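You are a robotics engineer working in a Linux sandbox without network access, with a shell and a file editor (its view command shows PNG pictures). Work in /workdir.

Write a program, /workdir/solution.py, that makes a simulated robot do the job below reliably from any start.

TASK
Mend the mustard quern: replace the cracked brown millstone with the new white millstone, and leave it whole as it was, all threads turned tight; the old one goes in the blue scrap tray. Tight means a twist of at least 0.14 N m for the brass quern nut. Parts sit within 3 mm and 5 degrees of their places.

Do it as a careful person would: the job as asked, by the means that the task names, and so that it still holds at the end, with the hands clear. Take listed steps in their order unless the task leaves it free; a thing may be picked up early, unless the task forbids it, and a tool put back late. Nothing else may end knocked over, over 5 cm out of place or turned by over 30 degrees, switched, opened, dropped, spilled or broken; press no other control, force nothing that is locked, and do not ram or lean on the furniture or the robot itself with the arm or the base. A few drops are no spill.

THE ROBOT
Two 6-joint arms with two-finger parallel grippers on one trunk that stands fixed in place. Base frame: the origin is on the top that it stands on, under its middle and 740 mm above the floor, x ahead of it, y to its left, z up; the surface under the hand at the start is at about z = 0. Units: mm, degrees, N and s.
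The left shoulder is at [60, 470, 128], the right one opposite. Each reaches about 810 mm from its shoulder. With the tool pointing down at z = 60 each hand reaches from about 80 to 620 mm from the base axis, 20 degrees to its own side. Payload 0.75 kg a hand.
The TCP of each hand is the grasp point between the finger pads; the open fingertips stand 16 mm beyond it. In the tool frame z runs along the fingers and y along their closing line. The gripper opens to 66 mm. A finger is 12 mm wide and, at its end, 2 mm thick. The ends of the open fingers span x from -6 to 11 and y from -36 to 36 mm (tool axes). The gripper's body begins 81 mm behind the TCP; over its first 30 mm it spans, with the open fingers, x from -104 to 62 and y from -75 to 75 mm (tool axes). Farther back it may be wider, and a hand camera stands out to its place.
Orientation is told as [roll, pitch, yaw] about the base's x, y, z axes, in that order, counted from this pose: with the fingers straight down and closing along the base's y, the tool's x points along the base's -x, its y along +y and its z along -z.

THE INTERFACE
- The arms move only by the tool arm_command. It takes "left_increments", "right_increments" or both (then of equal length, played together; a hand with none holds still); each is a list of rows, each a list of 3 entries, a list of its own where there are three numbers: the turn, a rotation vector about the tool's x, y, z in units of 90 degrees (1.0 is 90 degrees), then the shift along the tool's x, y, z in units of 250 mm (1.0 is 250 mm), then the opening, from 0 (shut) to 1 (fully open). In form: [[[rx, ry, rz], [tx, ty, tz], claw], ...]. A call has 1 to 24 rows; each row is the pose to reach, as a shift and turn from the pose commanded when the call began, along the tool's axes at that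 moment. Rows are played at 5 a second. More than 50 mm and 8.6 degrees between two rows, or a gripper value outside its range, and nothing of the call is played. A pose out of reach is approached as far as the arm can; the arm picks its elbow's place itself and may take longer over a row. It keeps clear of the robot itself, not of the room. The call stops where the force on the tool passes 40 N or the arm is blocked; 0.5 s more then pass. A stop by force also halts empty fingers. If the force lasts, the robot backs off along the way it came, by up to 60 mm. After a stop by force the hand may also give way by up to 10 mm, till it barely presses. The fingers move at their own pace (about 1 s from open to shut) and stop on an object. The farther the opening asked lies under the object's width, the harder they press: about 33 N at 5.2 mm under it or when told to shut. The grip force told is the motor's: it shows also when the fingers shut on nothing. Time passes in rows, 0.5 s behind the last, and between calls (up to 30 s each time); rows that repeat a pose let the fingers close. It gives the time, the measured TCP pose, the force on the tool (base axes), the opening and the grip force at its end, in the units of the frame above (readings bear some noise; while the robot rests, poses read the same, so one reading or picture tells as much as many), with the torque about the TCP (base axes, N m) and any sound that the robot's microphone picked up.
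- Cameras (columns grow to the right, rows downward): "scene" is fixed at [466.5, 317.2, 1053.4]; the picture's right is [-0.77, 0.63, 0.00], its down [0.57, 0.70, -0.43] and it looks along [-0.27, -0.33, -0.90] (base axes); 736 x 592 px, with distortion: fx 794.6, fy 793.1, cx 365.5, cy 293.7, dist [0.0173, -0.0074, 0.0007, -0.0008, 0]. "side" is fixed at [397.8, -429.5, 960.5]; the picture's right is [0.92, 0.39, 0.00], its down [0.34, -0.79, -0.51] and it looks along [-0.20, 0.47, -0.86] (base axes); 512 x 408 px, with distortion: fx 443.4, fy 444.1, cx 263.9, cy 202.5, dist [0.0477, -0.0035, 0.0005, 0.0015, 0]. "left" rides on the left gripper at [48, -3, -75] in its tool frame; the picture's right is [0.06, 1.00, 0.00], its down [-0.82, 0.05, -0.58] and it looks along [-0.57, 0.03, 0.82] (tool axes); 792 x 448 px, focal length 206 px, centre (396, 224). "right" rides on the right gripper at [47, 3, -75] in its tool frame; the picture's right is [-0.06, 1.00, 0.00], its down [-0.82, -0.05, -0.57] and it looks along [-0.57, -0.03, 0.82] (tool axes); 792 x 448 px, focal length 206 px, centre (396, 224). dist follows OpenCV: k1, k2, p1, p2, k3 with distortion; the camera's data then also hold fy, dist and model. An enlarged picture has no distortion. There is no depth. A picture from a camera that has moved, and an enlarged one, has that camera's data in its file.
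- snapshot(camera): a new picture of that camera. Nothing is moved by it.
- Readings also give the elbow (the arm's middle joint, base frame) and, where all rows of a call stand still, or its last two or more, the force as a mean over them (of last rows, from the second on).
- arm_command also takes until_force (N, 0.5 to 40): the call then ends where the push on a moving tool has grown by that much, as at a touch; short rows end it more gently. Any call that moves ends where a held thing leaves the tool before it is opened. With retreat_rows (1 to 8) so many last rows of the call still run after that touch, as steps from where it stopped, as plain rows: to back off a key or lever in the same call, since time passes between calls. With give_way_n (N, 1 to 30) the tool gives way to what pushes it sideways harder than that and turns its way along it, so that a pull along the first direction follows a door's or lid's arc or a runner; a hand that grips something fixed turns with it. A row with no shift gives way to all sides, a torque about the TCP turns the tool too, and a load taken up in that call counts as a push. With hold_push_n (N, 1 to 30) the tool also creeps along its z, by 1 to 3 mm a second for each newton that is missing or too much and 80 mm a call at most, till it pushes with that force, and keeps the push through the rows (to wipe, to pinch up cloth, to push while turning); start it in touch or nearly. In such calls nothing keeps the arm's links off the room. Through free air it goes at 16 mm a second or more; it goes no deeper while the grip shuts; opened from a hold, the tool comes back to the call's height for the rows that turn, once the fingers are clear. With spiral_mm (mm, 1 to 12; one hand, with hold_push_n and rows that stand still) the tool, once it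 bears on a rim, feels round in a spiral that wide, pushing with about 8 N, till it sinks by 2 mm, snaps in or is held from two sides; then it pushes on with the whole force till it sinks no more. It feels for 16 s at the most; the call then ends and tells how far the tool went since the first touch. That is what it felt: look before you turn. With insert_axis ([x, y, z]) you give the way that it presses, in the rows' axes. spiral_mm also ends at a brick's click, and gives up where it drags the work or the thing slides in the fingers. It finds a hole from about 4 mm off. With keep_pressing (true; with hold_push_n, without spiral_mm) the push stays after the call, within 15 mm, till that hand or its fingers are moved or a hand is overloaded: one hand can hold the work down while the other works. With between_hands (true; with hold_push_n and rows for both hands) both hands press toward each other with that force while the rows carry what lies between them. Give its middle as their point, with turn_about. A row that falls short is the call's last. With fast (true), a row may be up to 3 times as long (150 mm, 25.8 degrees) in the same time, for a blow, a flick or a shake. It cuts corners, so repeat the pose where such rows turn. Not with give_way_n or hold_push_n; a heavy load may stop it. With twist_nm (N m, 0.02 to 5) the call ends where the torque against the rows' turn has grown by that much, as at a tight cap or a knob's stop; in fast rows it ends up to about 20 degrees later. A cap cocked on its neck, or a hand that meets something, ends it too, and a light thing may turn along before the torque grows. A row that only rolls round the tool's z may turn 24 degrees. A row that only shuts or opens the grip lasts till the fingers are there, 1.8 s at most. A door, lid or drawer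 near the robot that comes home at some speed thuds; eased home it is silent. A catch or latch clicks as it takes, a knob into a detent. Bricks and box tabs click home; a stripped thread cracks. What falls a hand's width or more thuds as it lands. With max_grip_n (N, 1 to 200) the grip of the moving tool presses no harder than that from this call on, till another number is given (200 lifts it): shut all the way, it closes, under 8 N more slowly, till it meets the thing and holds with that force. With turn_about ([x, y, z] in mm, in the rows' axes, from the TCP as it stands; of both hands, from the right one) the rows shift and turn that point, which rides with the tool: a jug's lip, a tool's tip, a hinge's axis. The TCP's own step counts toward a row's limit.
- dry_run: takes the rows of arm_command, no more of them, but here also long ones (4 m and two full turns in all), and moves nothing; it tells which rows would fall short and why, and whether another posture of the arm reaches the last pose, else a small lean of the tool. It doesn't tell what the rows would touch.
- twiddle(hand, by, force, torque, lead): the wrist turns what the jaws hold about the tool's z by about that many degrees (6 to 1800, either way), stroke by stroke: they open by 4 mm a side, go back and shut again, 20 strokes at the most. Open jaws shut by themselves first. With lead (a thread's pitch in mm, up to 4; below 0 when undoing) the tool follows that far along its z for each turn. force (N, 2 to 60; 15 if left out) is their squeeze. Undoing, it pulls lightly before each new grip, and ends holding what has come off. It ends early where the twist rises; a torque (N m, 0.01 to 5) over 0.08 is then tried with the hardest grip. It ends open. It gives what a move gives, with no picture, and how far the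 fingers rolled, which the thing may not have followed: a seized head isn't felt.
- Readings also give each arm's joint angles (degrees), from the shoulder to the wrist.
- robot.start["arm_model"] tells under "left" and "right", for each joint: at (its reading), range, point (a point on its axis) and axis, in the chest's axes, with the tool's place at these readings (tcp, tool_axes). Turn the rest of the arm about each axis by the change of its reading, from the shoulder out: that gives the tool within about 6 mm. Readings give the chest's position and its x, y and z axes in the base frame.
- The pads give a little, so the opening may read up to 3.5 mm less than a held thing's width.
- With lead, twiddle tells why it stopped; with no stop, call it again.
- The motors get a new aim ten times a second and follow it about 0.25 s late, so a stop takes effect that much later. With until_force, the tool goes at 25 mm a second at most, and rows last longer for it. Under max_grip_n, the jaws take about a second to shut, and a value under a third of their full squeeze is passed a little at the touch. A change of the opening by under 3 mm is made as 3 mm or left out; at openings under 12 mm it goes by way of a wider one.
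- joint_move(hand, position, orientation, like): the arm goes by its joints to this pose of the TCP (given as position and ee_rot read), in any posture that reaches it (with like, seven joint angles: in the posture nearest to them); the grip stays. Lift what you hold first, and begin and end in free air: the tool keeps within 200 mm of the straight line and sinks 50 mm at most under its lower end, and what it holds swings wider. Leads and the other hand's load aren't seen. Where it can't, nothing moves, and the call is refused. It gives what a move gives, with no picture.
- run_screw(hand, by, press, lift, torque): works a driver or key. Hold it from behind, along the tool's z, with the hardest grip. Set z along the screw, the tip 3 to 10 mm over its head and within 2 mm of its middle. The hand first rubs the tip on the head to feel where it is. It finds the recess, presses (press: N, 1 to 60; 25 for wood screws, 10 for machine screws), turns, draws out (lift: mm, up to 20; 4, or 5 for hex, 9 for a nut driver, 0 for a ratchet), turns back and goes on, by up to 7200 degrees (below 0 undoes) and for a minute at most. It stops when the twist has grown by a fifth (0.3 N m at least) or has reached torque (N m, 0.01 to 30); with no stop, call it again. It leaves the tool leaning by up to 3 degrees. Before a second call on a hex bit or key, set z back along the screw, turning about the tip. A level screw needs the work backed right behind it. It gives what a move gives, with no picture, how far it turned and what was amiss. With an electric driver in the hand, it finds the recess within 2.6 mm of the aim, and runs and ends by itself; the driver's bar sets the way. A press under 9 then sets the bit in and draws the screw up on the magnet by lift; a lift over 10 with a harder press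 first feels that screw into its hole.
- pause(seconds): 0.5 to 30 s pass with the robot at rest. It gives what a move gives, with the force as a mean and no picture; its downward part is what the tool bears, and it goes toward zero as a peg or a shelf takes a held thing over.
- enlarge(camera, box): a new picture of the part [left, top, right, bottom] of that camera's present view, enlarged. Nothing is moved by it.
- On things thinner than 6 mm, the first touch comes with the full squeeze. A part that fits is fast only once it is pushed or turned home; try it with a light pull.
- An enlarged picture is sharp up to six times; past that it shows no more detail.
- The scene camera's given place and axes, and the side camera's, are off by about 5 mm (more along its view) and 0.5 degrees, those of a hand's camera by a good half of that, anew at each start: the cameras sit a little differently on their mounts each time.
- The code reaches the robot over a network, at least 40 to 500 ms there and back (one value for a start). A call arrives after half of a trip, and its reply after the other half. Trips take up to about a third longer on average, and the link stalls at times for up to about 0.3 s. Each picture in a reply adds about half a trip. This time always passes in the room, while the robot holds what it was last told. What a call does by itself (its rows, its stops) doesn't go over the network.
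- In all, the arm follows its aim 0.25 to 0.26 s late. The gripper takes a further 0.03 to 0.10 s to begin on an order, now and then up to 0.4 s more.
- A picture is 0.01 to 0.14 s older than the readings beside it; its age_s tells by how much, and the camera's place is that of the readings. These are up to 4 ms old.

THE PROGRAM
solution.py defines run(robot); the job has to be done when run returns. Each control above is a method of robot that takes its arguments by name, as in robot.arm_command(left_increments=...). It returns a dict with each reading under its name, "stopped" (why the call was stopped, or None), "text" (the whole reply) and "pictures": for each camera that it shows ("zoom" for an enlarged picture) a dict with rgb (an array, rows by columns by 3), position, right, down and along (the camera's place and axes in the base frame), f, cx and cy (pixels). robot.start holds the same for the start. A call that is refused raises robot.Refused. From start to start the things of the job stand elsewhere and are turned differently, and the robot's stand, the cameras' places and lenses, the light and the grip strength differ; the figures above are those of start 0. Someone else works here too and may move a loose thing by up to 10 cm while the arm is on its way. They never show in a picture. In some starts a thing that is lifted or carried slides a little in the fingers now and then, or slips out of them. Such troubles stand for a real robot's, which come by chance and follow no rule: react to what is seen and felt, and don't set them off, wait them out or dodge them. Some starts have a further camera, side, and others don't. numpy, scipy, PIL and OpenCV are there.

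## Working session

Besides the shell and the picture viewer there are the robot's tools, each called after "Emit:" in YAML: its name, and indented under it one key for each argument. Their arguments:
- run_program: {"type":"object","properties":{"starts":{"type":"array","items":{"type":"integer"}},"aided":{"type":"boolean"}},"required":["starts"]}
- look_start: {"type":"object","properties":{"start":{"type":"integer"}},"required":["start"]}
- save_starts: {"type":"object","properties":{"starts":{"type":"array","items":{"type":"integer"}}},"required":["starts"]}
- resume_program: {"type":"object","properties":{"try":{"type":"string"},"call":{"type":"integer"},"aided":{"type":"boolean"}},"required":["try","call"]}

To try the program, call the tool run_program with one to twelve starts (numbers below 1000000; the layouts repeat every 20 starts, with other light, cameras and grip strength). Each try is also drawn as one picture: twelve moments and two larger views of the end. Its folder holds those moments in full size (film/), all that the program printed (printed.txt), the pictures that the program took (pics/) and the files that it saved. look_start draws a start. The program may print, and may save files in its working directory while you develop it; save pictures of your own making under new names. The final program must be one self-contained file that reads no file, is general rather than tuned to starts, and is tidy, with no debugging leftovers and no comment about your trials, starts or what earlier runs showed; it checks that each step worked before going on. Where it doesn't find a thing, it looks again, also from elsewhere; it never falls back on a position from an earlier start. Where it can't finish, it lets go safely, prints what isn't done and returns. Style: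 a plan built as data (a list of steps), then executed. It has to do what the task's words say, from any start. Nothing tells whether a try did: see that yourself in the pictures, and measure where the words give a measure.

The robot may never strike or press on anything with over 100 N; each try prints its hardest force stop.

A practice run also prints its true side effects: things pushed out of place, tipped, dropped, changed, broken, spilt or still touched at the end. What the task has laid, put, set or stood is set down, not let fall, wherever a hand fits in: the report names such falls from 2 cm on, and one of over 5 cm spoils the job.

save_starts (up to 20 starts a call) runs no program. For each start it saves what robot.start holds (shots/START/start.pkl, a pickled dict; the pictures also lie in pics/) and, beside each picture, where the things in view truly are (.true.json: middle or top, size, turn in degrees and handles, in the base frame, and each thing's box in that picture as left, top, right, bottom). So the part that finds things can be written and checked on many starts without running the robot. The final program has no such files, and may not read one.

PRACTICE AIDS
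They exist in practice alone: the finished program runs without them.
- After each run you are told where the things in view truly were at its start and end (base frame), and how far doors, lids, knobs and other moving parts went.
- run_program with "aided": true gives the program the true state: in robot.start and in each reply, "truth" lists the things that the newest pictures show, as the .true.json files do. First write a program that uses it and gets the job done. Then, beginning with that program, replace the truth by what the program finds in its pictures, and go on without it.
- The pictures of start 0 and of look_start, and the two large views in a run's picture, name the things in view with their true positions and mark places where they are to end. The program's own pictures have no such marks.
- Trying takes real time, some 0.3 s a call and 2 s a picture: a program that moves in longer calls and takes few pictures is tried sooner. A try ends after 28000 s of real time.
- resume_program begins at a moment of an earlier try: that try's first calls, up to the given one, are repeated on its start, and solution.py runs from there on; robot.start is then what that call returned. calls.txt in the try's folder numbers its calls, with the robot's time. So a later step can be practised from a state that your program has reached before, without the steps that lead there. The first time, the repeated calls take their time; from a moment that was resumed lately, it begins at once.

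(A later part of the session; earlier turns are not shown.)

```bash
cd /workdir && cat dev/e_arm.py dev/d_kin.py
```

```text
# ---------------------------------------------------------------- one arm

class Trouble(Exception):
    """A step did not work out; it may be tried again."""


class Arm:
    """One arm, commanded in true poses on the table map.

    Its joints are soft. BAND is the lead that each needs to overcome its friction, SAG the lead that holds it up:
    a constant, a part that grows with the lever, and a part that grows with lever and load (all in degrees).
    """

    OPENING = 66.0
    BAND = np.array([0.16, 0.65, 0.37, 0.12, 0.24, 0.14])
    SAG = np.array([[0, 0.35, 0.12, 0, -0.24, 0], [0, -0.67, -0.53, 0, 0, 0], [0, -0.35, -0.3, 0, 0, 0]])

    def __init__(self, robot, side, table):
        self.robot, self.side, self.table = robot, side, table
        self.sign = 1 if side == "left" else -1
        self.home = pointing_down([330, self.sign * 440, 320])
        self.chain = Chain(robot.start, side)
        self.take(robot.start)
        self.sent = pose(self.read_pose[:3, 3] + 3 * Z, turn(Z * round(robot.start[f"{side}_ee_rot"][2])) @ DOWN)
        self.claw, self.part, self.in_hand, self.seated = 1.0, None, None, 0.7
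        self.bias, self.band, self.adrift = np.zeros(6), self.BAND.copy(), False
        self.nominal_mount = inverse(self.read_pose) @ View(robot.start["pictures"][side]).frame
        self.calibration = Calibration(self.chain, self.nominal_mount)
        self.seat_camera(View(robot.start["pictures"][side]))

    # ---- readings

    def take(self, reply):
        self.reply = reply
        axes = Rotation.from_euler("xyz", reply[f"{self.side}_ee_rot"], degrees=True).as_matrix() @ DOWN
        self.read_pose = pose(reply[f"{self.side}_position"], axes)
        angles = np.array(reply[f"{self.side}_joint angles"], float)[JOINTS] * self.chain.sense
        exact = self.chain.invert(self.read_pose, angles)
        self.angles = angles if exact is None else exact
        self.width = float(reply[f"{self.side}_gripper_width"])
        self.force = np.array(reply[f"{self.side}_contact_force"], float)
        self.torque = np.array(reply[f"{self.side}_ft_torque"], float)
        return reply

    @property
    def tool(self):
        return self.calibration.tool(self.angles, self.load)

    @property
    def held(self):
        return self.tool @ self.in_hand

    @property
    def load(self):
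        return self.part.load if self.part else 0.0

    # ---- pictures

    def seat_camera(self, view):
        """Find the hand camera's true seat from the outline of the wide open fingers."""
        view.frame, frame = self.nominal_mount, pose()
        for reach in (7, 3):
            frame, share = fit_outline(Fingers(self.width), frame, [view], [4, 4, 5, 0, 0, 0], reach=reach)
        if share > self.seated:
            self.calibration.mount, self.seated = inverse(frame) @ self.nominal_mount, share
        log('seat', self.side, frame[:3, 3], turn_of(frame), share)  # DEV

    def placed(self, picture):
        view = View(picture)
        angles = self.chain.invert(view.frame @ inverse(self.nominal_mount), self.angles)
        if angles is not None:
            self.angles, self.read_pose = angles, self.chain.solve(angles)[0]
        view.frame = self.calibration.camera(self.angles, self.load)
        view.clear = Fingers(self.width).free_sight(view, self.tool)
        return view

    def look(self, locate=True):
        """A hand camera picture with its true pose; locating it also improves the calibration."""
        picture = self.robot.snapshot(camera=self.side)["pictures"][self.side]
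        if self.seated < 0.95 and self.width > self.OPENING - 1:
            self.seat_camera(View(picture))
        view = self.placed(picture)
        if locate:
            information = self.table.locate(view, 15 if self.calibration.sightings > 1 else 70)
            if information is not None:
                self.calibration.learn(self.angles, self.load, view.frame, information)
                log('  look', self.side, 'news', *self.calibration.news, np.array(self.table.last), 'rest', *self.calibration.rest)  # DEV
            else: log('  look FAILED')  # DEV
            view = self.placed(picture)
        keep_view(view)  # DEV
        return view

    def close_up(self, view, points):
        """An enlarged picture of some points that lie in a view taken from where the hand is."""
        pixels = view.project(points)
        box = np.clip([pixels.min(0) - 12, pixels.max(0) + 12], 0, view.size).astype(int).ravel().tolist()
        view = self.placed(self.robot.enlarge(camera=self.side, box=box)["pictures"]["zoom"])
        keep_view(view)  # DEV
        return view

    # ---- motion

    def posture(self, goal):
        """The joint readings at which the hand is truly at the goal; None if it is out of reach."""
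        wrist = goal[:3, 3] - self.chain.hand * goal[:3, 2] - self.chain.shoulder
        if not 150 < norm(wrist) < self.chain.reach + 25:
            return None
        guess = np.array([bearing(wrist), 15.0, 90.0, 0.0, 80.0, 0.0])
        guess[5] = wrap(guess[0] - bearing(-goal[:3, 0]))
        angles = self.calibration.angles_for(goal, guess, self.load)
        if angles is not None:
            angles[5] = wrap(angles[5])
        return angles if self.chain.allows(angles) else None

    def straight(self, start, goal, angles):
        """Joint readings along a straight line between true poses, as far as the arm gets."""
        shift, vector = gap(start, goal)
        count = int(np.ceil(max(1, norm(shift) / 15, norm(vector) / 10) - 1e-6))
        line = [angles]
        for share in np.arange(1, count + 1) / count:
            angles = self.calibration.angles_for(between(start, goal, share), angles, self.load)
            if not self.chain.allows(angles):
                return line, False
            line.append(angles)
        return line, True

    def paced(self, line, step):
        """The rows along a line of joint readings, easing in and out."""
        tools = [self.chain.solve(angles)[0] for angles in line]
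        gaps = np.array([[norm(part) for part in gap(a, b)] for a, b in zip(tools, tools[1:])])
        way = np.cumsum([0, *np.max(gaps / [step, 7.0] + 1e-6, axis=1)])
        count = int(np.ceil(max(1, 1.5 * way[-1], np.sqrt(gaps[:, 0].sum()) / 1.5)))
        shares = np.arange(1, count + 1) / count
        return [np.array([np.interp(way[-1] * share ** 2 * (3 - 2 * share), way, joint) for joint in np.transpose(line)])
                for share in shares]

    def play(self, poses, claws=None, **options):
        """Send commanded poses as rows. Returns False where the arm stopped or fell short."""
        targets, last = [], self.sent
        for frame, claw in zip(poses, claws or [self.claw] * len(poses)):
            shift, vector = gap(last, frame)
            rolls = norm(shift) + norm(np.cross(vector, frame[:3, 2])) < 1e-4
            count = int(max(norm(shift) / 48, norm(vector) / (23.5 if rolls else 8.4))) + 1
            targets += [(between(last, frame, (i + 1) / count), claw) for i in range(count)]
            last = frame
        for first in range(0, len(targets), 24):
            batch = targets[first:first + 24]
            steps = [(inverse(self.sent) @ frame, claw) for frame, claw in batch]
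            rows = [[(turn_of(step) / 90).tolist(), (step[:3, 3] / 250).tolist(), float(claw)] for step, claw in steps]
            reply = self.take(self.robot.arm_command(**{f"{self.side}_increments": rows}, **options))
            self.sent, self.claw = batch[-1]
            held_truth(self)  # DEV
            if reply["stopped"] or any("out of reach" in key for key in reply):
                tell(self, '  STOP')  # DEV
                self.sent, self.adrift = self.command_for(self.angles), True
                return False
        return True

    def command_for(self, angles, push=0.0):
        """The pose to command so that the joints reach these angles, pushing through their friction."""
        sag = self.SAG[0] + self.chain.levers(angles) * (self.SAG[1] + self.load * self.SAG[2])
        return self.chain.solve(angles + sag + self.bias + self.band * push)[0]

    def follow(self, legs, step=32.0, learn=True, **options):
        """Run along lines of joint readings. Returns False where the arm was stopped on the way."""
        return self.track([angles for line in legs if len(line) > 1 for angles in self.paced(line, step)], learn, **options)

    def track(self, rows, learn, **options):
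        """Run through rows of joint readings.

        Where the hand ends in free air, learn how far the joints fall short or, after a stop, what is commanded.
        """
        furthest, push, poses = self.angles, np.zeros(6), []
        for angles in rows:
            going = np.abs(angles - furthest) > 0.07
            push, furthest = np.where(going, np.sign(angles - furthest), push), np.where(going, angles, furthest)
            poses.append(self.command_for(angles, push))
        if not self.play(poses + [poses[-1]] * 2 + [self.command_for(rows[-1])], **options):
            return False
        keep_joints(self, rows, push, learn)  # DEV
        if learn and self.adrift:
            log('  resync', *gap(self.sent, self.command_for(self.angles)))  # DEV
            self.sent, self.adrift = self.command_for(self.angles), False
        elif learn:
            short = np.clip(rows[-1] - self.angles, -1.5, 1.5)
            self.bias += 0.5 * short
            self.band = np.clip(self.band + 0.15 * short * push, 0.6 * self.BAND, 3 * self.BAND)
        return True

    def move(self, goal, **options):
        """Move straight to a true pose. Returns False where the arm was stopped on the way."""
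        line, reached = self.straight(self.tool, goal, self.angles)
        if not reached:
            raise Trouble(f"the {self.side} arm cannot reach {np.round(goal[:3, 3])}")
        return self.follow([line], **options)

    def settle(self, goal, tolerance=0.9, tries=4, **options):
        """Move to a true pose and correct till the hand is within the tolerance of it."""
        for _ in range(tries):
            if not self.move(goal, **options):
                return False
            shift, vector = gap(goal, self.tool)
            log('    settle', self.reply['time_s'], shift, vector, 'F', self.force, 'b', self.bias)  # DEV
            if norm(shift * [1, 1, 0.6]) < tolerance and norm(vector) < max(0.6, tolerance):
                break
        return True

    def spiral(self, goal, radius):
        """Rub round a true pose in a widening spiral, and come back to it."""
        shifts = [size * heading(55 * i) for i, size in enumerate([*np.linspace(0.5, radius, 20), 0])]
        rows = [self.calibration.angles_for(moved(goal, shift), self.angles, self.load) for shift in shifts]
        self.track([angles for angles in rows if angles is not None] or [self.angles], False)

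    def roll(self, degrees, opening, pace=22.0, **options):
        """Set the fingers, then roll the hand about its own axis: anticlockwise from above for positive degrees."""
        angles = np.linspace(0, degrees, int(abs(degrees) / pace) + 2)
        return self.play([self.sent @ pose(axes=turn(-Z * angle)) for angle in angles],
                         [opening / self.OPENING] * len(angles), **options)

    def grip(self, opening, **options):
        """Open or shut the fingers where the hand is."""
        self.play([self.sent] * 2, [opening / self.OPENING] * 2, **options)


# ---------------------------------------------------------------- kinematics and calibration

JOINTS = [0, 1, 3, 4, 5, 6]


class Chain:
    """The nominal kinematics of one arm, from the robot's own arm model; mirrored joints are counted like the others."""

    def __init__(self, start, side):
        model = start["arm_model"][side]
        chest = np.array(start["chest position"], float)
        self.sense = np.where([True, False, False, True, False, True], np.sign(model["axis"][0][2]), 1.0)
        self.at = np.array(model["at"], float)[JOINTS] * self.sense
        self.limits = np.array(model["range"], float)[JOINTS]
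        self.points = np.array(model["point"], float)[JOINTS] + chest
        self.axes = unit(np.array(model["axis"], float)[JOINTS]) * self.sense[:, None]
        self.tool = pose(model["tcp"] + chest, Rotation.from_matrix(np.array(model["tool_axes"]).T).as_matrix())
        self.twists = np.zeros((6, 4, 4))
        self.twists[:, :3, :3] = np.cross(np.eye(3), self.axes[:, None])
        self.twists[:, :3, 3] = np.cross(self.points, self.axes)
        self.shoulder = self.points[1]
        self.reach = norm(np.diff(self.points[[1, 2, 4]], axis=0), axis=1).sum()
        self.hand = norm(self.tool[:3, 3] - self.points[4])

    def solve(self, angles):
        """The tool's pose, and each joint's point and axis."""
        changes = np.radians(angles - self.at)[:, None, None]
        steps = np.eye(4) + np.sin(changes) * self.twists + (1 - np.cos(changes)) * self.twists @ self.twists
        frames = np.array(list(accumulate(steps, np.matmul)))
        points = (frames[:, :3, :3] @ self.points[..., None])[..., 0] + frames[:, :3, 3]
        return frames[-1] @ self.tool, points, (frames[:, :3, :3] @ self.axes[..., None])[..., 0]

    def jacobian(self, angles):
        tool, points, axes = self.solve(angles)
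        return tool, np.vstack([np.radians(np.cross(axes, tool[:3, 3] - points)).T, axes.T])

    def levers(self, angles):
        """How far the tool hangs out from each joint's axis, in units of 300 mm."""
        return np.degrees(self.jacobian(angles)[1][2]) / -300

    def burden(self, angles, load):
        """The share of the shoulder motor's strength that it takes to lift the arm with a load."""
        tool, points, _ = self.solve(angles)
        levers = norm((np.array([points[2], points[4], tool[:3, 3]]) - self.shoulder)[:, :2], axis=1)
        return levers @ [1.85, 1.8, 0.4 + 0.42 * load] / 1850

    def invert(self, goal, angles, model=None):
        """Joint angles near the given ones that reach the goal, or None; model may correct the tool's pose."""
        angles = np.array(angles, float)
        for _ in range(25):
            tool, jacobian = self.jacobian(angles)
            error = np.concatenate(gap(model(angles) if model else tool, goal))
            if norm(error) < 0.02:
                return angles
            step = np.linalg.solve(jacobian.T @ jacobian + 1e-4 * np.eye(6), jacobian.T @ error)
            angles += step * min(1.0, 25 / np.abs(step).max())
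        return None

    def allows(self, angles):
        return (angles is not None and bool(np.all(np.abs(angles - self.limits.mean(1)) < np.ptp(self.limits, axis=1) / 2 - 4))
                and angles[2] > 22 and angles[4] > 12)


class Calibration:
    """Where a hand truly is on the table map for given joint readings: a Kalman filter over the
    joints' zero errors, their sag, the hand camera's seat and the map's offset and scale."""

    SPREAD = np.array([1.5, 1, 1, 3, 3, 3, 0.4, 0.4, 0.6, 0.3, 0.3, 0.3, 7, 7, 1, 0.5, 0.4, 0.4, 0.5, 0.5, 0.8])
    NOISE = np.array([0.35, 0.35, 0.35, 0.09, 0.09, 0.09])

    def __init__(self, chain, mount):
        self.chain, self.mount = chain, mount
        self.state, self.covariance = np.zeros(len(self.SPREAD)), np.diag(self.SPREAD ** 2)
        self.rest = np.zeros(3), np.zeros(3)
        self.sightings = 0

    def model(self, angles, load, state):
        levers, errors = self.chain.levers(angles), state[:6].copy()
        errors[1:3] += levers[1:3] * (state[16:18] + load * state[18:20])
        errors[3:5] += levers[3:5] * load * state[20]
        tool = self.chain.solve(angles + errors)[0]
        tool[:3, 3] = (tool[:3, 3] + state[12:15]) * (1 + state[15] / 100)
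        return tool

    def seat(self, state):
        return pose(state[6:9], turn(state[9:12])) @ self.mount

    def tool(self, angles, load):
        return moved(self.model(angles, load, self.state), *self.rest)

    def camera(self, angles, load):
        return self.tool(angles, load) @ self.seat(self.state)

    def angles_for(self, goal, angles, load):
        """The joint readings at which the hand is truly at the goal, or None."""
        return self.chain.invert(goal, angles, lambda trial: self.tool(trial, load))

    def learn(self, angles, load, camera, information):
        """Take in one located picture. A picture that contradicts the others is refused."""
        def misfit(state):
            return np.concatenate(gap(self.model(angles, load, state) @ self.seat(state), camera))

        noise, state = np.linalg.inv(information) + np.diag(self.NOISE ** 2), self.state
        for _ in range(3):
            error = misfit(state)
            slopes = np.stack([(error - misfit(state + step)) * 100 for step in np.eye(len(state)) / 100], 1)
            news = error + slopes @ (state - self.state)
            weight = np.linalg.inv(slopes @ self.covariance @ slopes.T + noise)
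            gain = self.covariance @ slopes.T @ weight
            state = self.state + gain @ news
        self.news = news, news @ weight @ news  # DEV
        if news @ weight @ news > 400:
            return False
        self.state, self.covariance = state, self.covariance - gain @ slopes @ self.covariance
        floor = np.diag(self.NOISE ** 2)
        left = floor @ np.linalg.solve(noise, misfit(state))
        modelled = self.model(angles, load, state)
        seen = moved(modelled @ self.seat(state), left[:3], left[3:]) @ inverse(self.seat(state))
        self.rest = gap(modelled, seen)
        self.sightings += 1
        return True
```

```bash
cd /workdir && cat dev/c_shapes.py dev/a_geo.py
```

```text
# ---------------------------------------------------------------- shapes and their outlines

def unit(vectors):
    return vectors / np.maximum(norm(vectors, axis=-1, keepdims=True), 1e-9)


def circle(radius, height, middle=(0.0, 0.0), spacing=2.5):
    """Points and tangents of a level circle."""
    angles = np.linspace(0, 2 * np.pi, max(12, int(2 * np.pi * radius / spacing)), endpoint=False)
    out = np.stack([np.cos(angles), np.sin(angles), 0 * angles], 1)
    return out * radius + [*middle, height], np.cross(Z, out)


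def line(start, end, spacing=2.5):
    start, end = np.asarray(start, float), np.asarray(end, float)
    count = max(2, int(norm(end - start) / spacing))
    shares = (np.arange(count)[:, None] + 0.5) / count
    return start + shares * (end - start), np.tile(unit(end - start), (count, 1))


def rod_flanks(start, end, radius, eye, spacing=2.5):
    """The two outlines of a round rod as seen from the eye."""
    start, end = np.asarray(start, float), np.asarray(end, float)
    axis = unit(end - start)
    toward = eye - start - axis * ((eye - start) @ axis)
    if norm(toward) < 1.5 * radius:
        return []
    share = radius / norm(toward)
    front, side = unit(toward) * share, np.cross(axis, unit(toward)) * np.sqrt(1 - share ** 2)
    return [line(start + radius * (front + s * side), end + radius * (front + s * side), spacing) for s in (-1, 1)]


class Turned:
    """A solid of revolution about z, standing on z = 0.

    section: its outline as (radius, height); rims: the circles that show as edges;
    walls: (radius, from, to) of the cylinders whose flanks show.
    """

    CELL = 0.25

    def __init__(self, section, rims, walls, spacing=2.5):
        self.section = np.array(section, float)
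        self.rims, self.walls, self.spacing = rims, walls, spacing
        self.radius, self.height = self.section.max(0)
        grid = np.zeros((np.array([self.height, self.radius]) / self.CELL).astype(int) + 9, np.uint8)
        cv2.fillPoly(grid, [np.round(self.section / self.CELL + [0, 4]).astype(np.int32)], 1)
        self.solid = cv2.erode(grid, disc(2)) > 0

    def contains(self, points):
        column = np.minimum(norm(points[..., :2], axis=-1) / self.CELL + 0.5, self.solid.shape[1] - 1)
        row = np.clip(points[..., 2] / self.CELL + 4.5, 0, self.solid.shape[0] - 1)
        return self.solid[row.astype(int), column.astype(int)]

    def outlines(self, eye):
        curves = [circle(radius, height, spacing=self.spacing) for radius, height in self.rims]
        for radius, low, high in self.walls:
            curves += rod_flanks(Z * low, Z * high, radius, eye, self.spacing)
        return curves


class Stone(Turned):
    """A millstone: a disc with a black hub and six feed holes."""

    def __init__(self):
        super().__init__([(5, 0), (50, 0), (50, 26), (14, 26), (14, 42), (5, 42)],
                         [(50, 0), (50, 26), (14, 26), (14, 42), (5, 42)], [(50, 0, 26), (14, 26, 42)])

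    def outlines(self, eye):
        return super().outlines(eye) + [circle(4, 26, 21 * heading(a)[:2]) for a in range(0, 360, 60)]


class Wheel(Turned):
    """The hand wheel: hub, rim, three spokes and a knob that lies on +x."""

    RIM, TUBE, LEVEL, KNOB, TOP = 50.5, 4.0, 29.5, 6.5, 64.0

    def __init__(self):
        super().__init__([(4.5, 0), (14, 0), (14, 36), (4.5, 36)], [(14, 36), (4.5, 36)], [(14, 0, 36)])
        self.radius, self.height = self.RIM + self.KNOB, self.TOP

    def contains(self, points):
        rim = np.hypot(norm(points[..., :2], axis=-1) - self.RIM, points[..., 2] - self.LEVEL) < self.TUBE - 0.5
        knob = ((np.hypot(points[..., 0] - self.RIM, points[..., 1]) < self.KNOB - 0.5)
                & (points[..., 2] > self.LEVEL) & (points[..., 2] < self.TOP - 0.5))
        return super().contains(points) | rim | knob

    def outlines(self, eye):
        middles, along = circle(self.RIM, self.LEVEL)
        across = unit(np.cross(along, eye - middles))
        curves = [(middles + s * self.TUBE * across, along) for s in (-1, 1)]
        for angle in (0, 120, 240):
            curves += rod_flanks(heading(angle) * 16 + Z * self.LEVEL, heading(angle) * 46 + Z * self.LEVEL, 2.5, eye)
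        curves += rod_flanks([self.RIM, 0, 37], [self.RIM, 0, self.TOP - 2], self.KNOB, eye)
        return curves + super().outlines(eye)


class Tray:
    """The scrap tray, longer along x than along y."""

    HALF, OBLONG, FLOOR, WALL = 70.0, 10.0, 4.0, 3.0
    radius, height = 104.0, 30.0

    def contains(self, points):
        out = np.maximum(np.abs(points[..., 0]) - self.OBLONG, np.abs(points[..., 1]))
        return (out < self.HALF - 0.5) & (points[..., 2] < np.where(out > self.HALF - self.WALL, self.height - 1, 0))

    def outlines(self, eye):
        curves = []
        for half, height in ((self.HALF, self.height), (self.HALF - self.WALL, self.height), (self.HALF, 0)):
            long, side = half + self.OBLONG, self.HALF - 14
            for s in (-1, 1):
                curves.append(line([-side - self.OBLONG, s * half, height], [side + self.OBLONG, s * half, height], 4))
                curves.append(line([s * long, -side, height], [s * long, side, height], 4))
        return curves


class Leaflet:
    """The instruction card, which stands like a roof with its front toward +x."""

    DEPTH, HALF, HEIGHT = 96.0, 210.0, 265.0

    @classmethod
    def on_front(cls, across, up):
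        return np.stack([cls.DEPTH * (1 - up), cls.HALF * across, cls.HEIGHT * up], -1)

    @classmethod
    def distance(cls, points):
        slope = np.abs(points[..., 0]) * cls.HEIGHT + (points[..., 2] - cls.HEIGHT) * cls.DEPTH
        return np.max([slope / np.hypot(cls.DEPTH, cls.HEIGHT), np.abs(points[..., 1]) - cls.HALF,
                       points[..., 2] - cls.HEIGHT], axis=0)


class Fingers:
    """The two fingers at one opening, in the tool's frame."""

    def __init__(self, opening):
        self.half = opening / 2

    def contains(self, points):
        return np.zeros(points.shape[:-1], bool)

    def corners(self, side):
        """One finger's outline as the hand camera sees it, from the root of its pad round the tip."""
        corners = np.array([[-12.7, 0, -50], [-1.2, 0, 15.5], [8.8, 0, 15.5], [8.8, 2, 15.5], [19.3, 18.4, -30]])
        return (corners + Y * self.half) * [1, side, 1]

    def outlines(self, eye):
        return [line(corners[i], corners[i + 1], spacing) for corners in (self.corners(-1), self.corners(1))
                for i, spacing in ((0, 2.0), (1, 0.7), (3, 2.0))]

    def free_sight(self, view, tool):
        """The pixels of a hand camera's picture that the gripper does not cover."""
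        clear = np.ones(view.rgb.shape[:2], np.uint8)
        for side in (-1, 1):
            root = np.array([[24, 24, -34], [28, 50, -46], [28, 150, -60], [-100, 150, -80], [-40, 0, -80]])
            corners = np.vstack([self.corners(side), (root + Y * self.half) * [1, side, 1]])
            cv2.fillPoly(clear, [view.project(carry(tool, corners)).astype(np.int32)], 0)
        return cv2.erode(clear, disc(2 + view.focal[0] / 200)).astype(np.float32)


STONE, WHEEL, TRAY = Stone(), Wheel(), Tray()
COVER = Turned([(51, 0), (54.5, 0), (54.5, 45), (21, 45), (21, 60.5), (35.3, 75.8), (32.2, 75.8), (17.8, 60.8),
                (17.8, 42), (51, 42)],
               [(54.5, 0), (54.5, 45), (21, 45), (35.3, 75.8), (32.2, 75.6), (17.8, 60.8)], [(54.5, 0, 45)])
NUT = Turned([(4, 0), (13.5, 0), (13.5, 14), (4, 14)], [(13.2, 0.2), (13.6, 13.7), (4.2, 13.7)], [(13.4, 0, 14)], 1.0)
BASE = Turned([(0, 0), (80, 0), (80, 6), (68, 6), (66, 35), (50, 35), (50, 48), (4, 48), (4, 136), (0, 136)],
              [(80, 6), (66, 35), (50, 48), (3.5, 136)], [(4, 48, 134)], 2.0)


def hidden(points, eye, shape, frame):
    """Which points the shape at that frame hides from the eye."""
    back = inverse(frame)
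    points, eye = carry(back, points), carry(back, eye)
    steps = np.concatenate([np.arange(1.0, 12, 1.0), np.arange(12, 170, 2.0)])
    return shape.contains(points[:, None] + unit(eye - points)[:, None] * steps[:, None]).any(1)


class EdgeProbe:
    """The edge strength of one picture along the normals of a shape's outlines."""

    STEP = 0.5

    def __init__(self, view, shape, frame, others, reach):
        curves = shape.outlines(carry(inverse(frame), view.place))
        points = carry(frame, np.vstack([c[0] for c in curves]))
        tangents = np.vstack([c[1] for c in curves]) @ frame[:3, :3].T
        pixels = view.project(points)
        keep = view.inside(pixels, 4) & (sample(view.clear, pixels) > 0.99)
        for other, where in [(shape, frame), *others]:
            keep[keep] = ~hidden(points[keep], view.place, other, where)
        self.count = int(keep.sum())
        if not self.count:
            return
        points, pixels = points[keep], pixels[keep]
        self.group = np.concatenate([np.full(len(c[0]), i) for i, c in enumerate(curves)])[keep]  # DEV
        self.points, self.pixels = points, pixels  # DEV
        along = unit(view.project(points + 0.1 * tangents[keep]) - pixels)
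        normals = np.stack([-along[:, 1], along[:, 0]], 1)
        self.normals = normals  # DEV
        slopes = np.stack([((view.project(points + 0.1 * axis) - pixels) * normals).sum(1) * 10
                           for axis in (X, Y, Z)], 1)
        self.jacobian = np.hstack([slopes, np.radians(np.cross(points - frame[:3, 3], slopes))])
        self.scale = view.scale_at(points.mean(0))
        span = int((reach * self.scale + 3) / self.STEP)
        self.offsets = np.arange(-span, span + 1) * self.STEP
        spots = pixels[:, None] + normals[:, None] * self.offsets[:, None]
        soft = blur(np.sqrt(view.rgb + 12), 0.8)
        rise = sum(sample(soft, spots + (normals + s * along)[:, None]) - sample(soft, spots - (normals - s * along)[:, None])
                   for s in (-1.5, 0, 1.5)) / 3
        strength = np.sqrt((rise ** 2).sum(-1) + 2 * ((rise - rise.mean(-1, keepdims=True)) ** 2).sum(-1))
        strength *= view.inside(spots, 3) & (sample(view.clear, spots) > 0.99)
        before, at, after = strength[:, :-2], strength[:, 1:-1], strength[:, 2:]
        self.peaks = self.offsets[1:-1] + self.STEP * peak_offset(before, at, after)
        self.worth = np.where((at > before) & (at >= after) & (at > 0.35), at / (at + 1.5), 0.0)

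    def support(self, changes, width):
        """How much edge lies under the outlines for each of several small changes of the pose."""
        table = cv2.dilate(self.worth.astype(np.float32), np.ones((1, 2 * int(width * self.scale) + 1)))
        table = cv2.GaussianBlur(table, (0, 1), max(1.0, width * self.scale))
        columns = np.round((changes @ self.jacobian.T - self.offsets[1]) / self.STEP).astype(int)
        return table[np.arange(self.count), np.clip(columns, 0, table.shape[1] - 1)].sum(1)

    def pulls(self, change, width):
        """For each outline point: the offset of the edge it belongs to, and a weight."""
        sigma = max(width * self.scale, 0.8)
        expected = self.jacobian @ change
        weights = self.worth ** 2 * np.exp(-0.5 * ((self.peaks - expected[:, None]) / sigma) ** 2)
        best = weights.argmax(1)
        rows = np.arange(self.count)
        near = (np.abs(self.peaks[rows, best] - expected) < 1.5 * sigma) & (self.worth[rows, best] > 0)
        return self.peaks[rows, best], weights[rows, best] / (0.3 + (0.25 * self.scale) ** 2), near


def fit_outline(shape, frame, views, freedom, others=(), reach=4.0):
    """Move a shape till its outlines lie on the pictures' edges.

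    freedom: how far each of x, y, z and the turns about them may be off (mm, degrees).
    Returns the frame and the share of its visible outline that lies on an edge.
    """
    freedom, start, share = np.maximum(np.array(freedom, float), 1e-3), frame, 0.0
    for attempt, widths in enumerate(((1.2, 0.9, 0.7), (0.9, 0.7, 0.5, 0.5), (0.5, 0.4, 0.4))):
        probes = [EdgeProbe(view, shape, frame, others, reach + 2 if attempt == 0 else 2.5) for view in views]
        probes = [probe for probe in probes if probe.count >= 15]
        if not probes:
            return start, 0.0
        so_far, change = np.concatenate(gap(start, frame)), np.zeros(6)
        if attempt == 0:
            trials = np.random.default_rng(0).uniform(-1, 1, (3000, 6)) * np.minimum(freedom, reach)
            trials[0] = 0
            change = trials[np.argmax(sum(probe.support(trials, 0.8) for probe in probes))]
        for width in np.repeat(widths, 3):
            normal, right, hits = np.diag(freedom ** -2), -so_far / freedom ** 2, []
            for probe in probes:
                offsets, weights, near = probe.pulls(change, width)
                normal = normal + probe.jacobian.T @ (probe.jacobian * weights[:, None])
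                right = right + probe.jacobian.T @ (offsets * weights)
                hits.append(near)
            change = np.linalg.solve(normal, right)
        frame, share = moved(frame, change[:3], change[3:]), float(np.concatenate(hits).mean())
    return frame, share
"""Replace the cracked millstone of the mustard quern.

The scene camera maps the table's grain and finds the things on it. The hand cameras locate
themselves on that map, which calibrates the arms, and measure every part before it is gripped
and again in the fingers. The job itself is the list that make_plan() returns.
"""
from contextlib import suppress
from itertools import accumulate, product

import cv2
import numpy as np
from scipy.optimize import least_squares
from scipy.spatial.transform import Rotation

# ---------------------------------------------------------------- geometry

X, Y, Z = np.eye(3)
DOWN = np.diag([-1.0, 1.0, -1.0])
norm = np.linalg.norm


def turn(vector):
    """Rotation matrix of a rotation vector in degrees."""
    return cv2.Rodrigues(np.radians(np.asarray(vector, float)))[0]


def turn_of(matrix):
    """Rotation vector in degrees of a rotation matrix or a pose."""
    return Rotation.from_matrix(matrix[:3, :3]).as_rotvec(degrees=True)


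def pose(place=(0, 0, 0), axes=None):
    result = np.eye(4)
    result[:3, 3] = place
    if axes is not None:
        result[:3, :3] = axes
    return result


def inverse(frame):
    return pose(-frame[:3, :3].T @ frame[:3, 3], frame[:3, :3].T)


def carry(frame, points):
    """Points given in a frame, in that frame's parent."""
    return np.asarray(points, float) @ frame[:3, :3].T + frame[:3, 3]


def moved(frame, shift=(0, 0, 0), vector=(0, 0, 0)):
    """The frame shifted, and turned about its own origin, both in its parent's axes."""
    return pose(frame[:3, 3] + shift, turn(vector) @ frame[:3, :3])


def gap(start, end):
    """Shift and turn that lead from one frame to another, in their parent's axes."""
    return end[:3, 3] - start[:3, 3], turn_of(end[:3, :3] @ start[:3, :3].T)


def between(start, end, share):
    shift, vector = gap(start, end)
    return moved(start, shift * share, vector * share)


def heading(degrees):
    return np.array([np.cos(np.radians(degrees)), np.sin(np.radians(degrees)), 0.0])


def bearing(vector):
    return float(np.degrees(np.arctan2(vector[1], vector[0])))


def wrap(degrees, period=360.0):
    return (degrees + period / 2) % period - period / 2


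def tilt_of(frame):
    return float(np.degrees(np.arccos(np.clip(frame[2, 2], -1, 1))))


def upright(place, yaw=0.0):
    return pose(place, turn(Z * yaw))


def pointing_down(place, yaw=0.0):
    return pose(place, turn(Z * yaw) @ DOWN)


def blur(image, sigma):
    return cv2.GaussianBlur(np.asarray(image, np.float32), (0, 0), sigma)


def disc(radius):
    size = 2 * int(round(radius)) + 1
    return cv2.getStructuringElement(cv2.MORPH_ELLIPSE, (size, size))


def sample(image, pixels):
    """Bilinear samples of an image; zero outside it."""
    pixels = np.asarray(pixels, np.float32)
    grid = pixels if pixels.ndim == 3 else pixels[None]
    values = cv2.remap(image, grid[..., 0], grid[..., 1], cv2.INTER_LINEAR)
    return values if pixels.ndim == 3 else values[0]


class View:
    """A picture with its camera; frame is the camera's pose (right, down, along)."""

    def __init__(self, picture):
        self.rgb = np.asarray(picture["rgb"], np.float32)
        axes = np.array([picture["right"], picture["down"], picture["along"]], float).T
        self.frame = pose(picture["position"], Rotation.from_matrix(axes).as_matrix())
        self.focal = np.array([picture["f"], picture.get("fy", picture["f"])], float)
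        self.centre = np.array([picture["cx"], picture["cy"]], float) - 0.5
        self.dist = np.array(picture.get("dist", np.zeros(5)), float)
        self.size = np.array(self.rgb.shape[1::-1])
        self.clear = np.ones(self.rgb.shape[:2], np.float32)

    @property
    def place(self):
        return self.frame[:3, 3]

    def project(self, points, frame=None):
        local = carry(inverse(self.frame if frame is None else frame), points)
        depth = np.maximum(local[..., 2], 1e-3)
        x, y = np.clip(local[..., 0] / depth, -20, 20), np.clip(local[..., 1] / depth, -20, 20)
        if self.dist.any():
            k1, k2, p1, p2, k3 = self.dist
            r = np.minimum(x * x + y * y, 1.5)
            gain = 1 + r * (k1 + r * (k2 + r * k3))
            x, y = (x * gain + 2 * p1 * x * y + p2 * (r + 2 * x * x),
                    y * gain + 2 * p2 * x * y + p1 * (r + 2 * y * y))
        return np.stack([x, y], -1) * self.focal + self.centre

    def inside(self, pixels, margin=0):
        return np.all((pixels >= margin) & (pixels <= self.size - 1 - margin), axis=-1)

    def hide(self, points):
        """Mark what lies behind a convex body as not seen."""
        cv2.fillConvexPoly(self.clear, cv2.convexHull(self.project(points).astype(np.int32)), 0)

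    def scale_at(self, point):
        """Pixels to the millimetre at a point."""
        return self.focal[0] / max(float((point - self.place) @ self.frame[:3, 2]), 1.0)
```

```bash
cd /workdir && cat dev/env.py dev/devlog.py dev/viz.py lg.sh ev.py mv.py sv.py build.sh; ls runs; python3 mv.py 'runs/02*' | head -40
```

```text
import os,sys,glob
os.chdir('/tmp')
for f in ['a_geo','devlog']+[os.path.basename(p)[:-3] for p in sorted(glob.glob('/workdir/dev/[b-h]_*.py'))]+['viz']: exec(compile(open(f'/workdir/dev/{f}.py').read(),f,'exec'))
def log(*a): print(*[round(x,2) if isinstance(x,float) else x for x in a])
R='/workdir/runs/'
import pickle, time
np.set_printoptions(precision=2,suppress=True,linewidth=220)
_LOG=open('log.txt','a'); _VIEWS=[]
def log(*a):
    print(*[round(x,2) if isinstance(x,float) else x for x in a],file=_LOG,flush=True)
def keep_view(v):
    _VIEWS.append(1)
    pickle.dump(dict(png=cv2.imencode('.png',v.rgb.astype(np.uint8))[1],frame=v.frame,focal=v.focal,centre=v.centre,dist=v.dist,clear=cv2.imencode('.png',v.clear.astype(np.uint8))[1]),open('view%03d.pkl'%len(_VIEWS),'wb'))
    log('  view',len(_VIEWS))
import os, io
class Counted:
    def __init__(s,robot,n=0): s.__dict__.update(_r=robot,n=n,start=robot.start,Refused=robot.Refused,last=None)
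    def __getattr__(s,name):
        f=getattr(s._r,name)
        def g(**k):
            s.n+=1; s.last=f(**k); return s.last
        return g
def _named():
    return {k:v for k,v in globals().items() if (isinstance(v,type) and v.__module__==__name__) or (k.isupper() and type(v).__module__==__name__) or (callable(v) and getattr(v,'__module__',0)==__name__)}
def save_state(obj,robot,tag):
    ids={id(v):k for k,v in _named().items()}; ids[id(robot)]='@robot'
    class P(pickle.Pickler):
        def persistent_id(s,o):
            if isinstance(o,np.ndarray) and o.shape==(920,1240,3): return '@points'
            if isinstance(o,np.ndarray) and o.shape==(920,1240):
                import hashlib; h='map_'+hashlib.md5(o.tobytes()).hexdigest()[:8]+'.npy'
                if not os.path.exists(h): np.save(h,o.astype(np.float16))
                return '@'+h
            return ids.get(id(o))
        def reducer_override(s,o):
            if isinstance(o,View):
                d={k:v for k,v in o.__dict__.items() if k!='maps'}; d['rgb']=o.rgb.astype(np.uint8); d['clear']=o.clear.astype(np.uint8)
                return _unview,(d,)
            return NotImplemented
    P(open(f'state_{tag}.pkl','wb')).dump((robot.n,len(_VIEWS),obj)); log('== STATE',tag,'call',robot.n)
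def _unview(d):
    v=View.__new__(View); v.__dict__.update(d); v.rgb=v.rgb.astype(np.float32); v.clear=v.clear.astype(np.float32); return v
def load_state(path,robot):
    class U(pickle.Unpickler):
        def persistent_load(s,k):
            if k=='@robot': return robot
            if k=='@points': return TableMap().points
            if k.startswith('@map'): return np.load(os.path.join(os.path.dirname(path),k[1:])).astype(np.float32)
            return globals()[k]
    n,v,obj=U(open(path,'rb')).load()
    if robot is not None: robot.n=n
    return obj
def resumed(robot):
    if robot.start.get('time_s',1)>0:
        st=load_state(open('/workdir/dev/resume.txt').read().strip(),robot)
        for k,p in make_parts().items():
            o=st[0].parts[k];o.__dict__={**o.__dict__,**{a:b for a,b in p.__dict__.items() if a not in ('frame','dropped','mounted') or a not in o.__dict__}}
        return st
def truth(robot,fresh=False,only=''):
    r=robot.snapshot(camera='scene') if fresh or 'truth' not in (robot.last or {}) else robot.last
    log('  TRUTH',*['%s %d,%d,%d y%d t%d |'%({'new':'NEW','yel':'COV','red':'WHL','bra':'NUT','cra':'OLD'}.get(t['name'][:3],t['name']),*t['centre'],t['yaw'],t['tilt']) for t in r.get('truth',[]) if 'centre' in t and 'leaf' not in t['name'] and 'tray' not in t['name'] and (not only or any(o in t['name'] for o in only.split()))])
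def tell(a,t):
    r=a.reply;s=a.side;log(t,r['time_s'],'tool',a.tool[:3,3],'w',a.width,r[s+'_gripper_force'],'F',a.force,r[s+'_ft_torque'],r['stopped'] or '',*[l for l in r['text'].split('\n') if not l.startswith(('left_','right_','chest','time')) and 'joints allow' not in l])
def zoom_at(robot,sc,p,half=75):
    c=sc.project(p);h=half*sc.scale_at(p)
    v=View(robot.enlarge(camera='scene',box=[max(0,int(c[0]-h*1.24)),max(0,int(c[1]-h)),min(736,int(c[0]+h*1.24)),min(592,int(c[1]+h))])['pictures']['zoom']);keep_view(v);return v
def held_truth(a):
    if not a.part: return
    key={'brass nut':'bra','hand wheel':'red','cover':'yel','cracked millstone':'cra','white millstone':'new'}[a.part.name]
    for t in a.reply.get('truth',[]):
        if t['name'].startswith(key):
            f=a.tool@a.in_hand; c=carry(f,Z*a.part.shape.height/2)
            log('    held',a.reply['time_s'],'z %.0f'%f[2,3],'true-est',(np.array(t['centre'])-c).round(0),'tilt',t['tilt'],'%.0f'%tilt_of(f),'w',a.width)
def keep_joints(a,rows,push,learn):
    import json
    tool,pts,axes=a.chain.solve(a.angles);lev=tool[:3,3]-pts
    json.dump(dict(side=a.side,t=a.reply['time_s'],goal=list(rows[-1]),first=list(rows[0]),got=list(a.angles),bias=list(a.bias),band=list(a.band),push=list(push),learn=bool(learn),adrift=a.adrift,part=a.part.name if a.part else '',m=list((lev[:,0]*axes[:,1]-lev[:,1]*axes[:,0])/300),F=list(a.force),z=tool[2,3]),f:=open('joints.txt','a'));f.write('\n');f.close()
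def draw(view,things,mag=1,crop=None):
    im=np.ascontiguousarray((255*(np.clip(view.rgb,0,255)/255)**.8).astype(np.uint8)[...,::-1])
    im=cv2.resize(im,None,fx=mag,fy=mag,interpolation=cv2.INTER_CUBIC);allp=[]
    for i,(sh,fr) in enumerate(things):
        p=EdgeProbe(view,sh,fr,[t for j,t in enumerate(things) if j!=i],2)
        if p.count:
            allp.append(p.pixels)
            for x in p.pixels: cv2.circle(im,tuple(((x+.5)*mag*16-8).astype(int)),16,[(255,255,0),(255,0,255),(0,255,0),(0,0,255)][i%4],-1,cv2.LINE_AA,4)
    if crop and allp:
        a=np.vstack(allp);c=((a.min(0)+a.max(0))/2*mag).astype(int)
        im=np.pad(im,((crop,crop),(crop,crop),(0,0)))[c[1]+crop//2:c[1]+crop//2+crop,c[0]+crop//2:c[0]+crop//2+crop]
    return im
def grid(ims,cols):
    ims=list(ims)
    h=max(i.shape[0] for i in ims);w=max(i.shape[1] for i in ims)
    ims=[np.pad(i,((0,h-i.shape[0]),(0,w-i.shape[1]),(0,0))) for i in ims]
    while len(ims)%cols: ims.append(ims[0]*0)
    return np.vstack([np.hstack(ims[i:i+cols]) for i in range(0,len(ims),cols)])
def refine_dims(shape,data):
    """data: list of (view,frame,others): per outline group solve radial and axial change"""
    G={}
    for v,fr,oth in data:
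        p=EdgeProbe(v,shape,fr,oth,3)
        if not p.count: continue
        off,w,near=p.pulls(np.zeros(6),1.2)
        rad=unit((p.points-fr[:3,3])-np.outer((p.points-fr[:3,3])@fr[:3,2],fr[:3,2]))
        J=np.c_[(p.jacobian[:,:3]*rad).sum(1),p.jacobian[:,:3]@fr[:3,2]]
        for g in set(p.group): k=p.group==g;G.setdefault(g,[]).append(np.c_[J[k],off[k],w[k],near[k]])
    for g in sorted(G):
        A=np.vstack(G[g]);w=np.sqrt(A[:,3]);x=np.linalg.solve((A[:,:2]*w[:,None]).T@(A[:,:2]*w[:,None])+np.eye(2)*.3,(A[:,:2]*w[:,None]).T@(A[:,2]*w))
        print('   ',g,len(A),'dr,dz',x.round(1),'near %.2f w %.2f'%(A[:,4].mean(),A[:,3].mean()))
np.set_printoptions(precision=2,suppress=True,linewidth=200)
def load_view(d,i):
    import pickle
    p=pickle.load(open(f'{d}/view{i:03d}.pkl','rb'));f=p['frame']
    v=View(dict(rgb=cv2.imdecode(p['png'],1),position=f[:3,3],right=f[:3,0],down=f[:3,1],along=f[:3,2],f=p['focal'][0],fy=p['focal'][1],cx=p['centre'][0]+.5,cy=p['centre'][1]+.5,dist=p['dist']))
    v.clear=cv2.imdecode(p['clear'],0).astype(np.float32);return v
#!/bin/sh
# lg.sh run [from-pattern] : compact log
sed -n "/${2:-.}/,\$p" runs/$1/log.txt | grep -Ev "${3:-settle|look (left|right) news|  view|TRUTH|route}" | sed 's/  */ /g' | cut -c1-${W:-190}
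import sys,re,json,glob,numpy as np
# ev.py RUN... : slides, stops, troubles, moved things
for d in sys.argv[1:]:
    print('=====',d); step='';prev=None;last={}
    for l in open(f'/workdir/runs/{d}/log.txt'):
        l=l.rstrip()
        if l.startswith('#####'): step=l[6:];prev=None
        if l.startswith('gripped'): prev=None
        m=re.match(r'\s+held (\S+) z (\S+) true-est \[(.*?)\] tilt (\d+) (\d+) w (\S+)',l)
        if 'in hand' in l:
            v=np.array(re.search(r'\[(.*?)\]',l).group(1).split(),float)
            if last.get('s')==step and abs(v-last['v']).max()>2.5: print('  ',step[:28],'| in hand',last['v'],'->',v)
            last=dict(s=step,v=v);prev=None
        if m:
            v=np.array(m.group(3).split(),float);t=int(m.group(4))
            if prev is not None and (abs(v-prev[0]).max()>3.5 or abs(t-prev[1])>4): print('  ',step[:28],'| t',m.group(1),'z',m.group(2),'slide',v-prev[0],'tilt',prev[1],'->',t,'w',prev[2],m.group(6))
            prev=v,t,m.group(6)
        if 'STOP' in l and 'torque grew' not in l: print('  ',step[:28],'|',re.sub(r'\s+',' ',l)[:170])
        if '!!!' in l or 'FAILED' in l or 'nip' in l: print('  ',step[:28],'|',l[:150])
import sys,re,glob,numpy as np
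# mv.py RUNGLOB : things that moved while not being the step's part
own={'unscrew':'NUT','lay the':'NUT','take the hand w':'WHL','take the cover':'COV','put the cracked':'OLD','put the white':'NEW','put the cover':'COV','put the hand':'WHL','start the':'NUT','turn the':'NUT'}
for f in sorted(glob.glob(f'/workdir/runs/{sys.argv[1]}/log.txt')):
    last={};step='';held=False
    for l in open(f):
        if l.startswith('#####'): step=l[6:].strip();held=step.startswith(('unscrew','lay','turn'))
        if 'TRUTH' in l:
            me=next((v for k,v in own.items() if step.startswith(k)),'')
            for n,x,y,z,a,t in re.findall(r'(\w+) (-?\d+),(-?\d+),(-?\d+) y(-?\d+) t(\d+)',l):
                p=np.array([x,y,z,a,t],int)
                if n in last and np.abs(p-last[n])[:3].max()>6 and not(held and n==me): print(f[14:28],step[:26],n,last[n],p)
                last[n]=p
        if l.startswith('  in hand'): held=True
import sys
for f in ('a_geo','b_table','c_shapes','viz'): exec(open(f'/workdir/dev/{f}.py').read())
# sv.py run cols n[:x0,y0,x1,y1[:mag]] ...  -> /tmp/m.png
ims=[]
for a in sys.argv[3:]:
    a=a.split(':');v=load_view(sys.argv[1],int(a[0]));im=draw(v,[])
    if len(a)>1 and a[1]: x0,y0,x1,y1=map(int,a[1].split(','));im=im[y0:y1,x0:x1]
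    if len(a)>2: im=cv2.resize(im,None,fx=float(a[2]),fy=float(a[2]),interpolation=cv2.INTER_CUBIC)
    im=np.ascontiguousarray(im);cv2.putText(im,a[0],(3,14),0,.5,(0,255,255));ims.append(im)
cv2.imwrite('/tmp/m.png',grid(ims,int(sys.argv[2])))
#!/bin/sh
# build.sh tail.py : dev build (with logging); build.sh final : the tidy program
cd /workdir
if [ "$1" = final ]; then cat dev/a_geo.py $(ls dev/[b-h]_*.py) dev/z_plan.py | grep -v '# DEV$' | sed 's/  # FINAL$//' > solution.py
else cat dev/a_geo.py dev/devlog.py $(ls dev/[b-h]_*.py) "$@" | grep -v '# FINAL$' > solution.py; fi
python3 -m py_compile solution.py
021_start1
021_start2
021_start3
021_start4
021_start5
021_start6
022_start10
022_start11
022_start12
022_start13
022_start14
022_start15
022_start16
022_start17
022_start18
022_start7
022_start8
022_start9
023_start47
024_start19
024_start20
024_start21
024_start22
024_start23
024_start24
025_start11
025_start21
025_start8
026_start12
026_start13
026_start16
026_start18
026_start25
026_start27
026_start29
026_start30
026_start34
026_start35
026_start37
026_start8
027_start18
028_start18
```

```bash
cd /workdir && grep -n -B3 "surface blue" runs/026_start29/log.txt | cut -c1-170 | head -40; ls runs/026_start29 | head -20
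```

```text
226-  view 40
227-  in hand cracked millstone [ 1.99 -0.06 43.72] [ 0.44 -0.06 -0.  ] 0.98
228-  view 41
229:  surface blue 1.0
--
247-  view 44
248-  in hand cracked millstone [ 2.7  -0.11 50.5 ] [-2.92  1.07 -0.02] 0.97
249-  view 45
250:  surface blue 1.0
251-    held 358.0 z 14 true-est [ 1. -8.  2.] tilt 0 1 w 25.6
252-    held 361.3 z 2 true-est [ 1. -8.  2.] tilt 0 0 w 25.6
253-  view 46
254:  surface blue 0.9718172
calls.txt
film
film.png
joints.txt
log.txt
map_51074392.npy
map_70031cfb.npy
pics
printed.txt
solution.py
state_1.pkl
state_10.pkl
state_11.pkl
state_12.pkl
state_13.pkl
state_2.pkl
state_3.pkl
state_4.pkl
state_5.pkl
state_6.pkl
```

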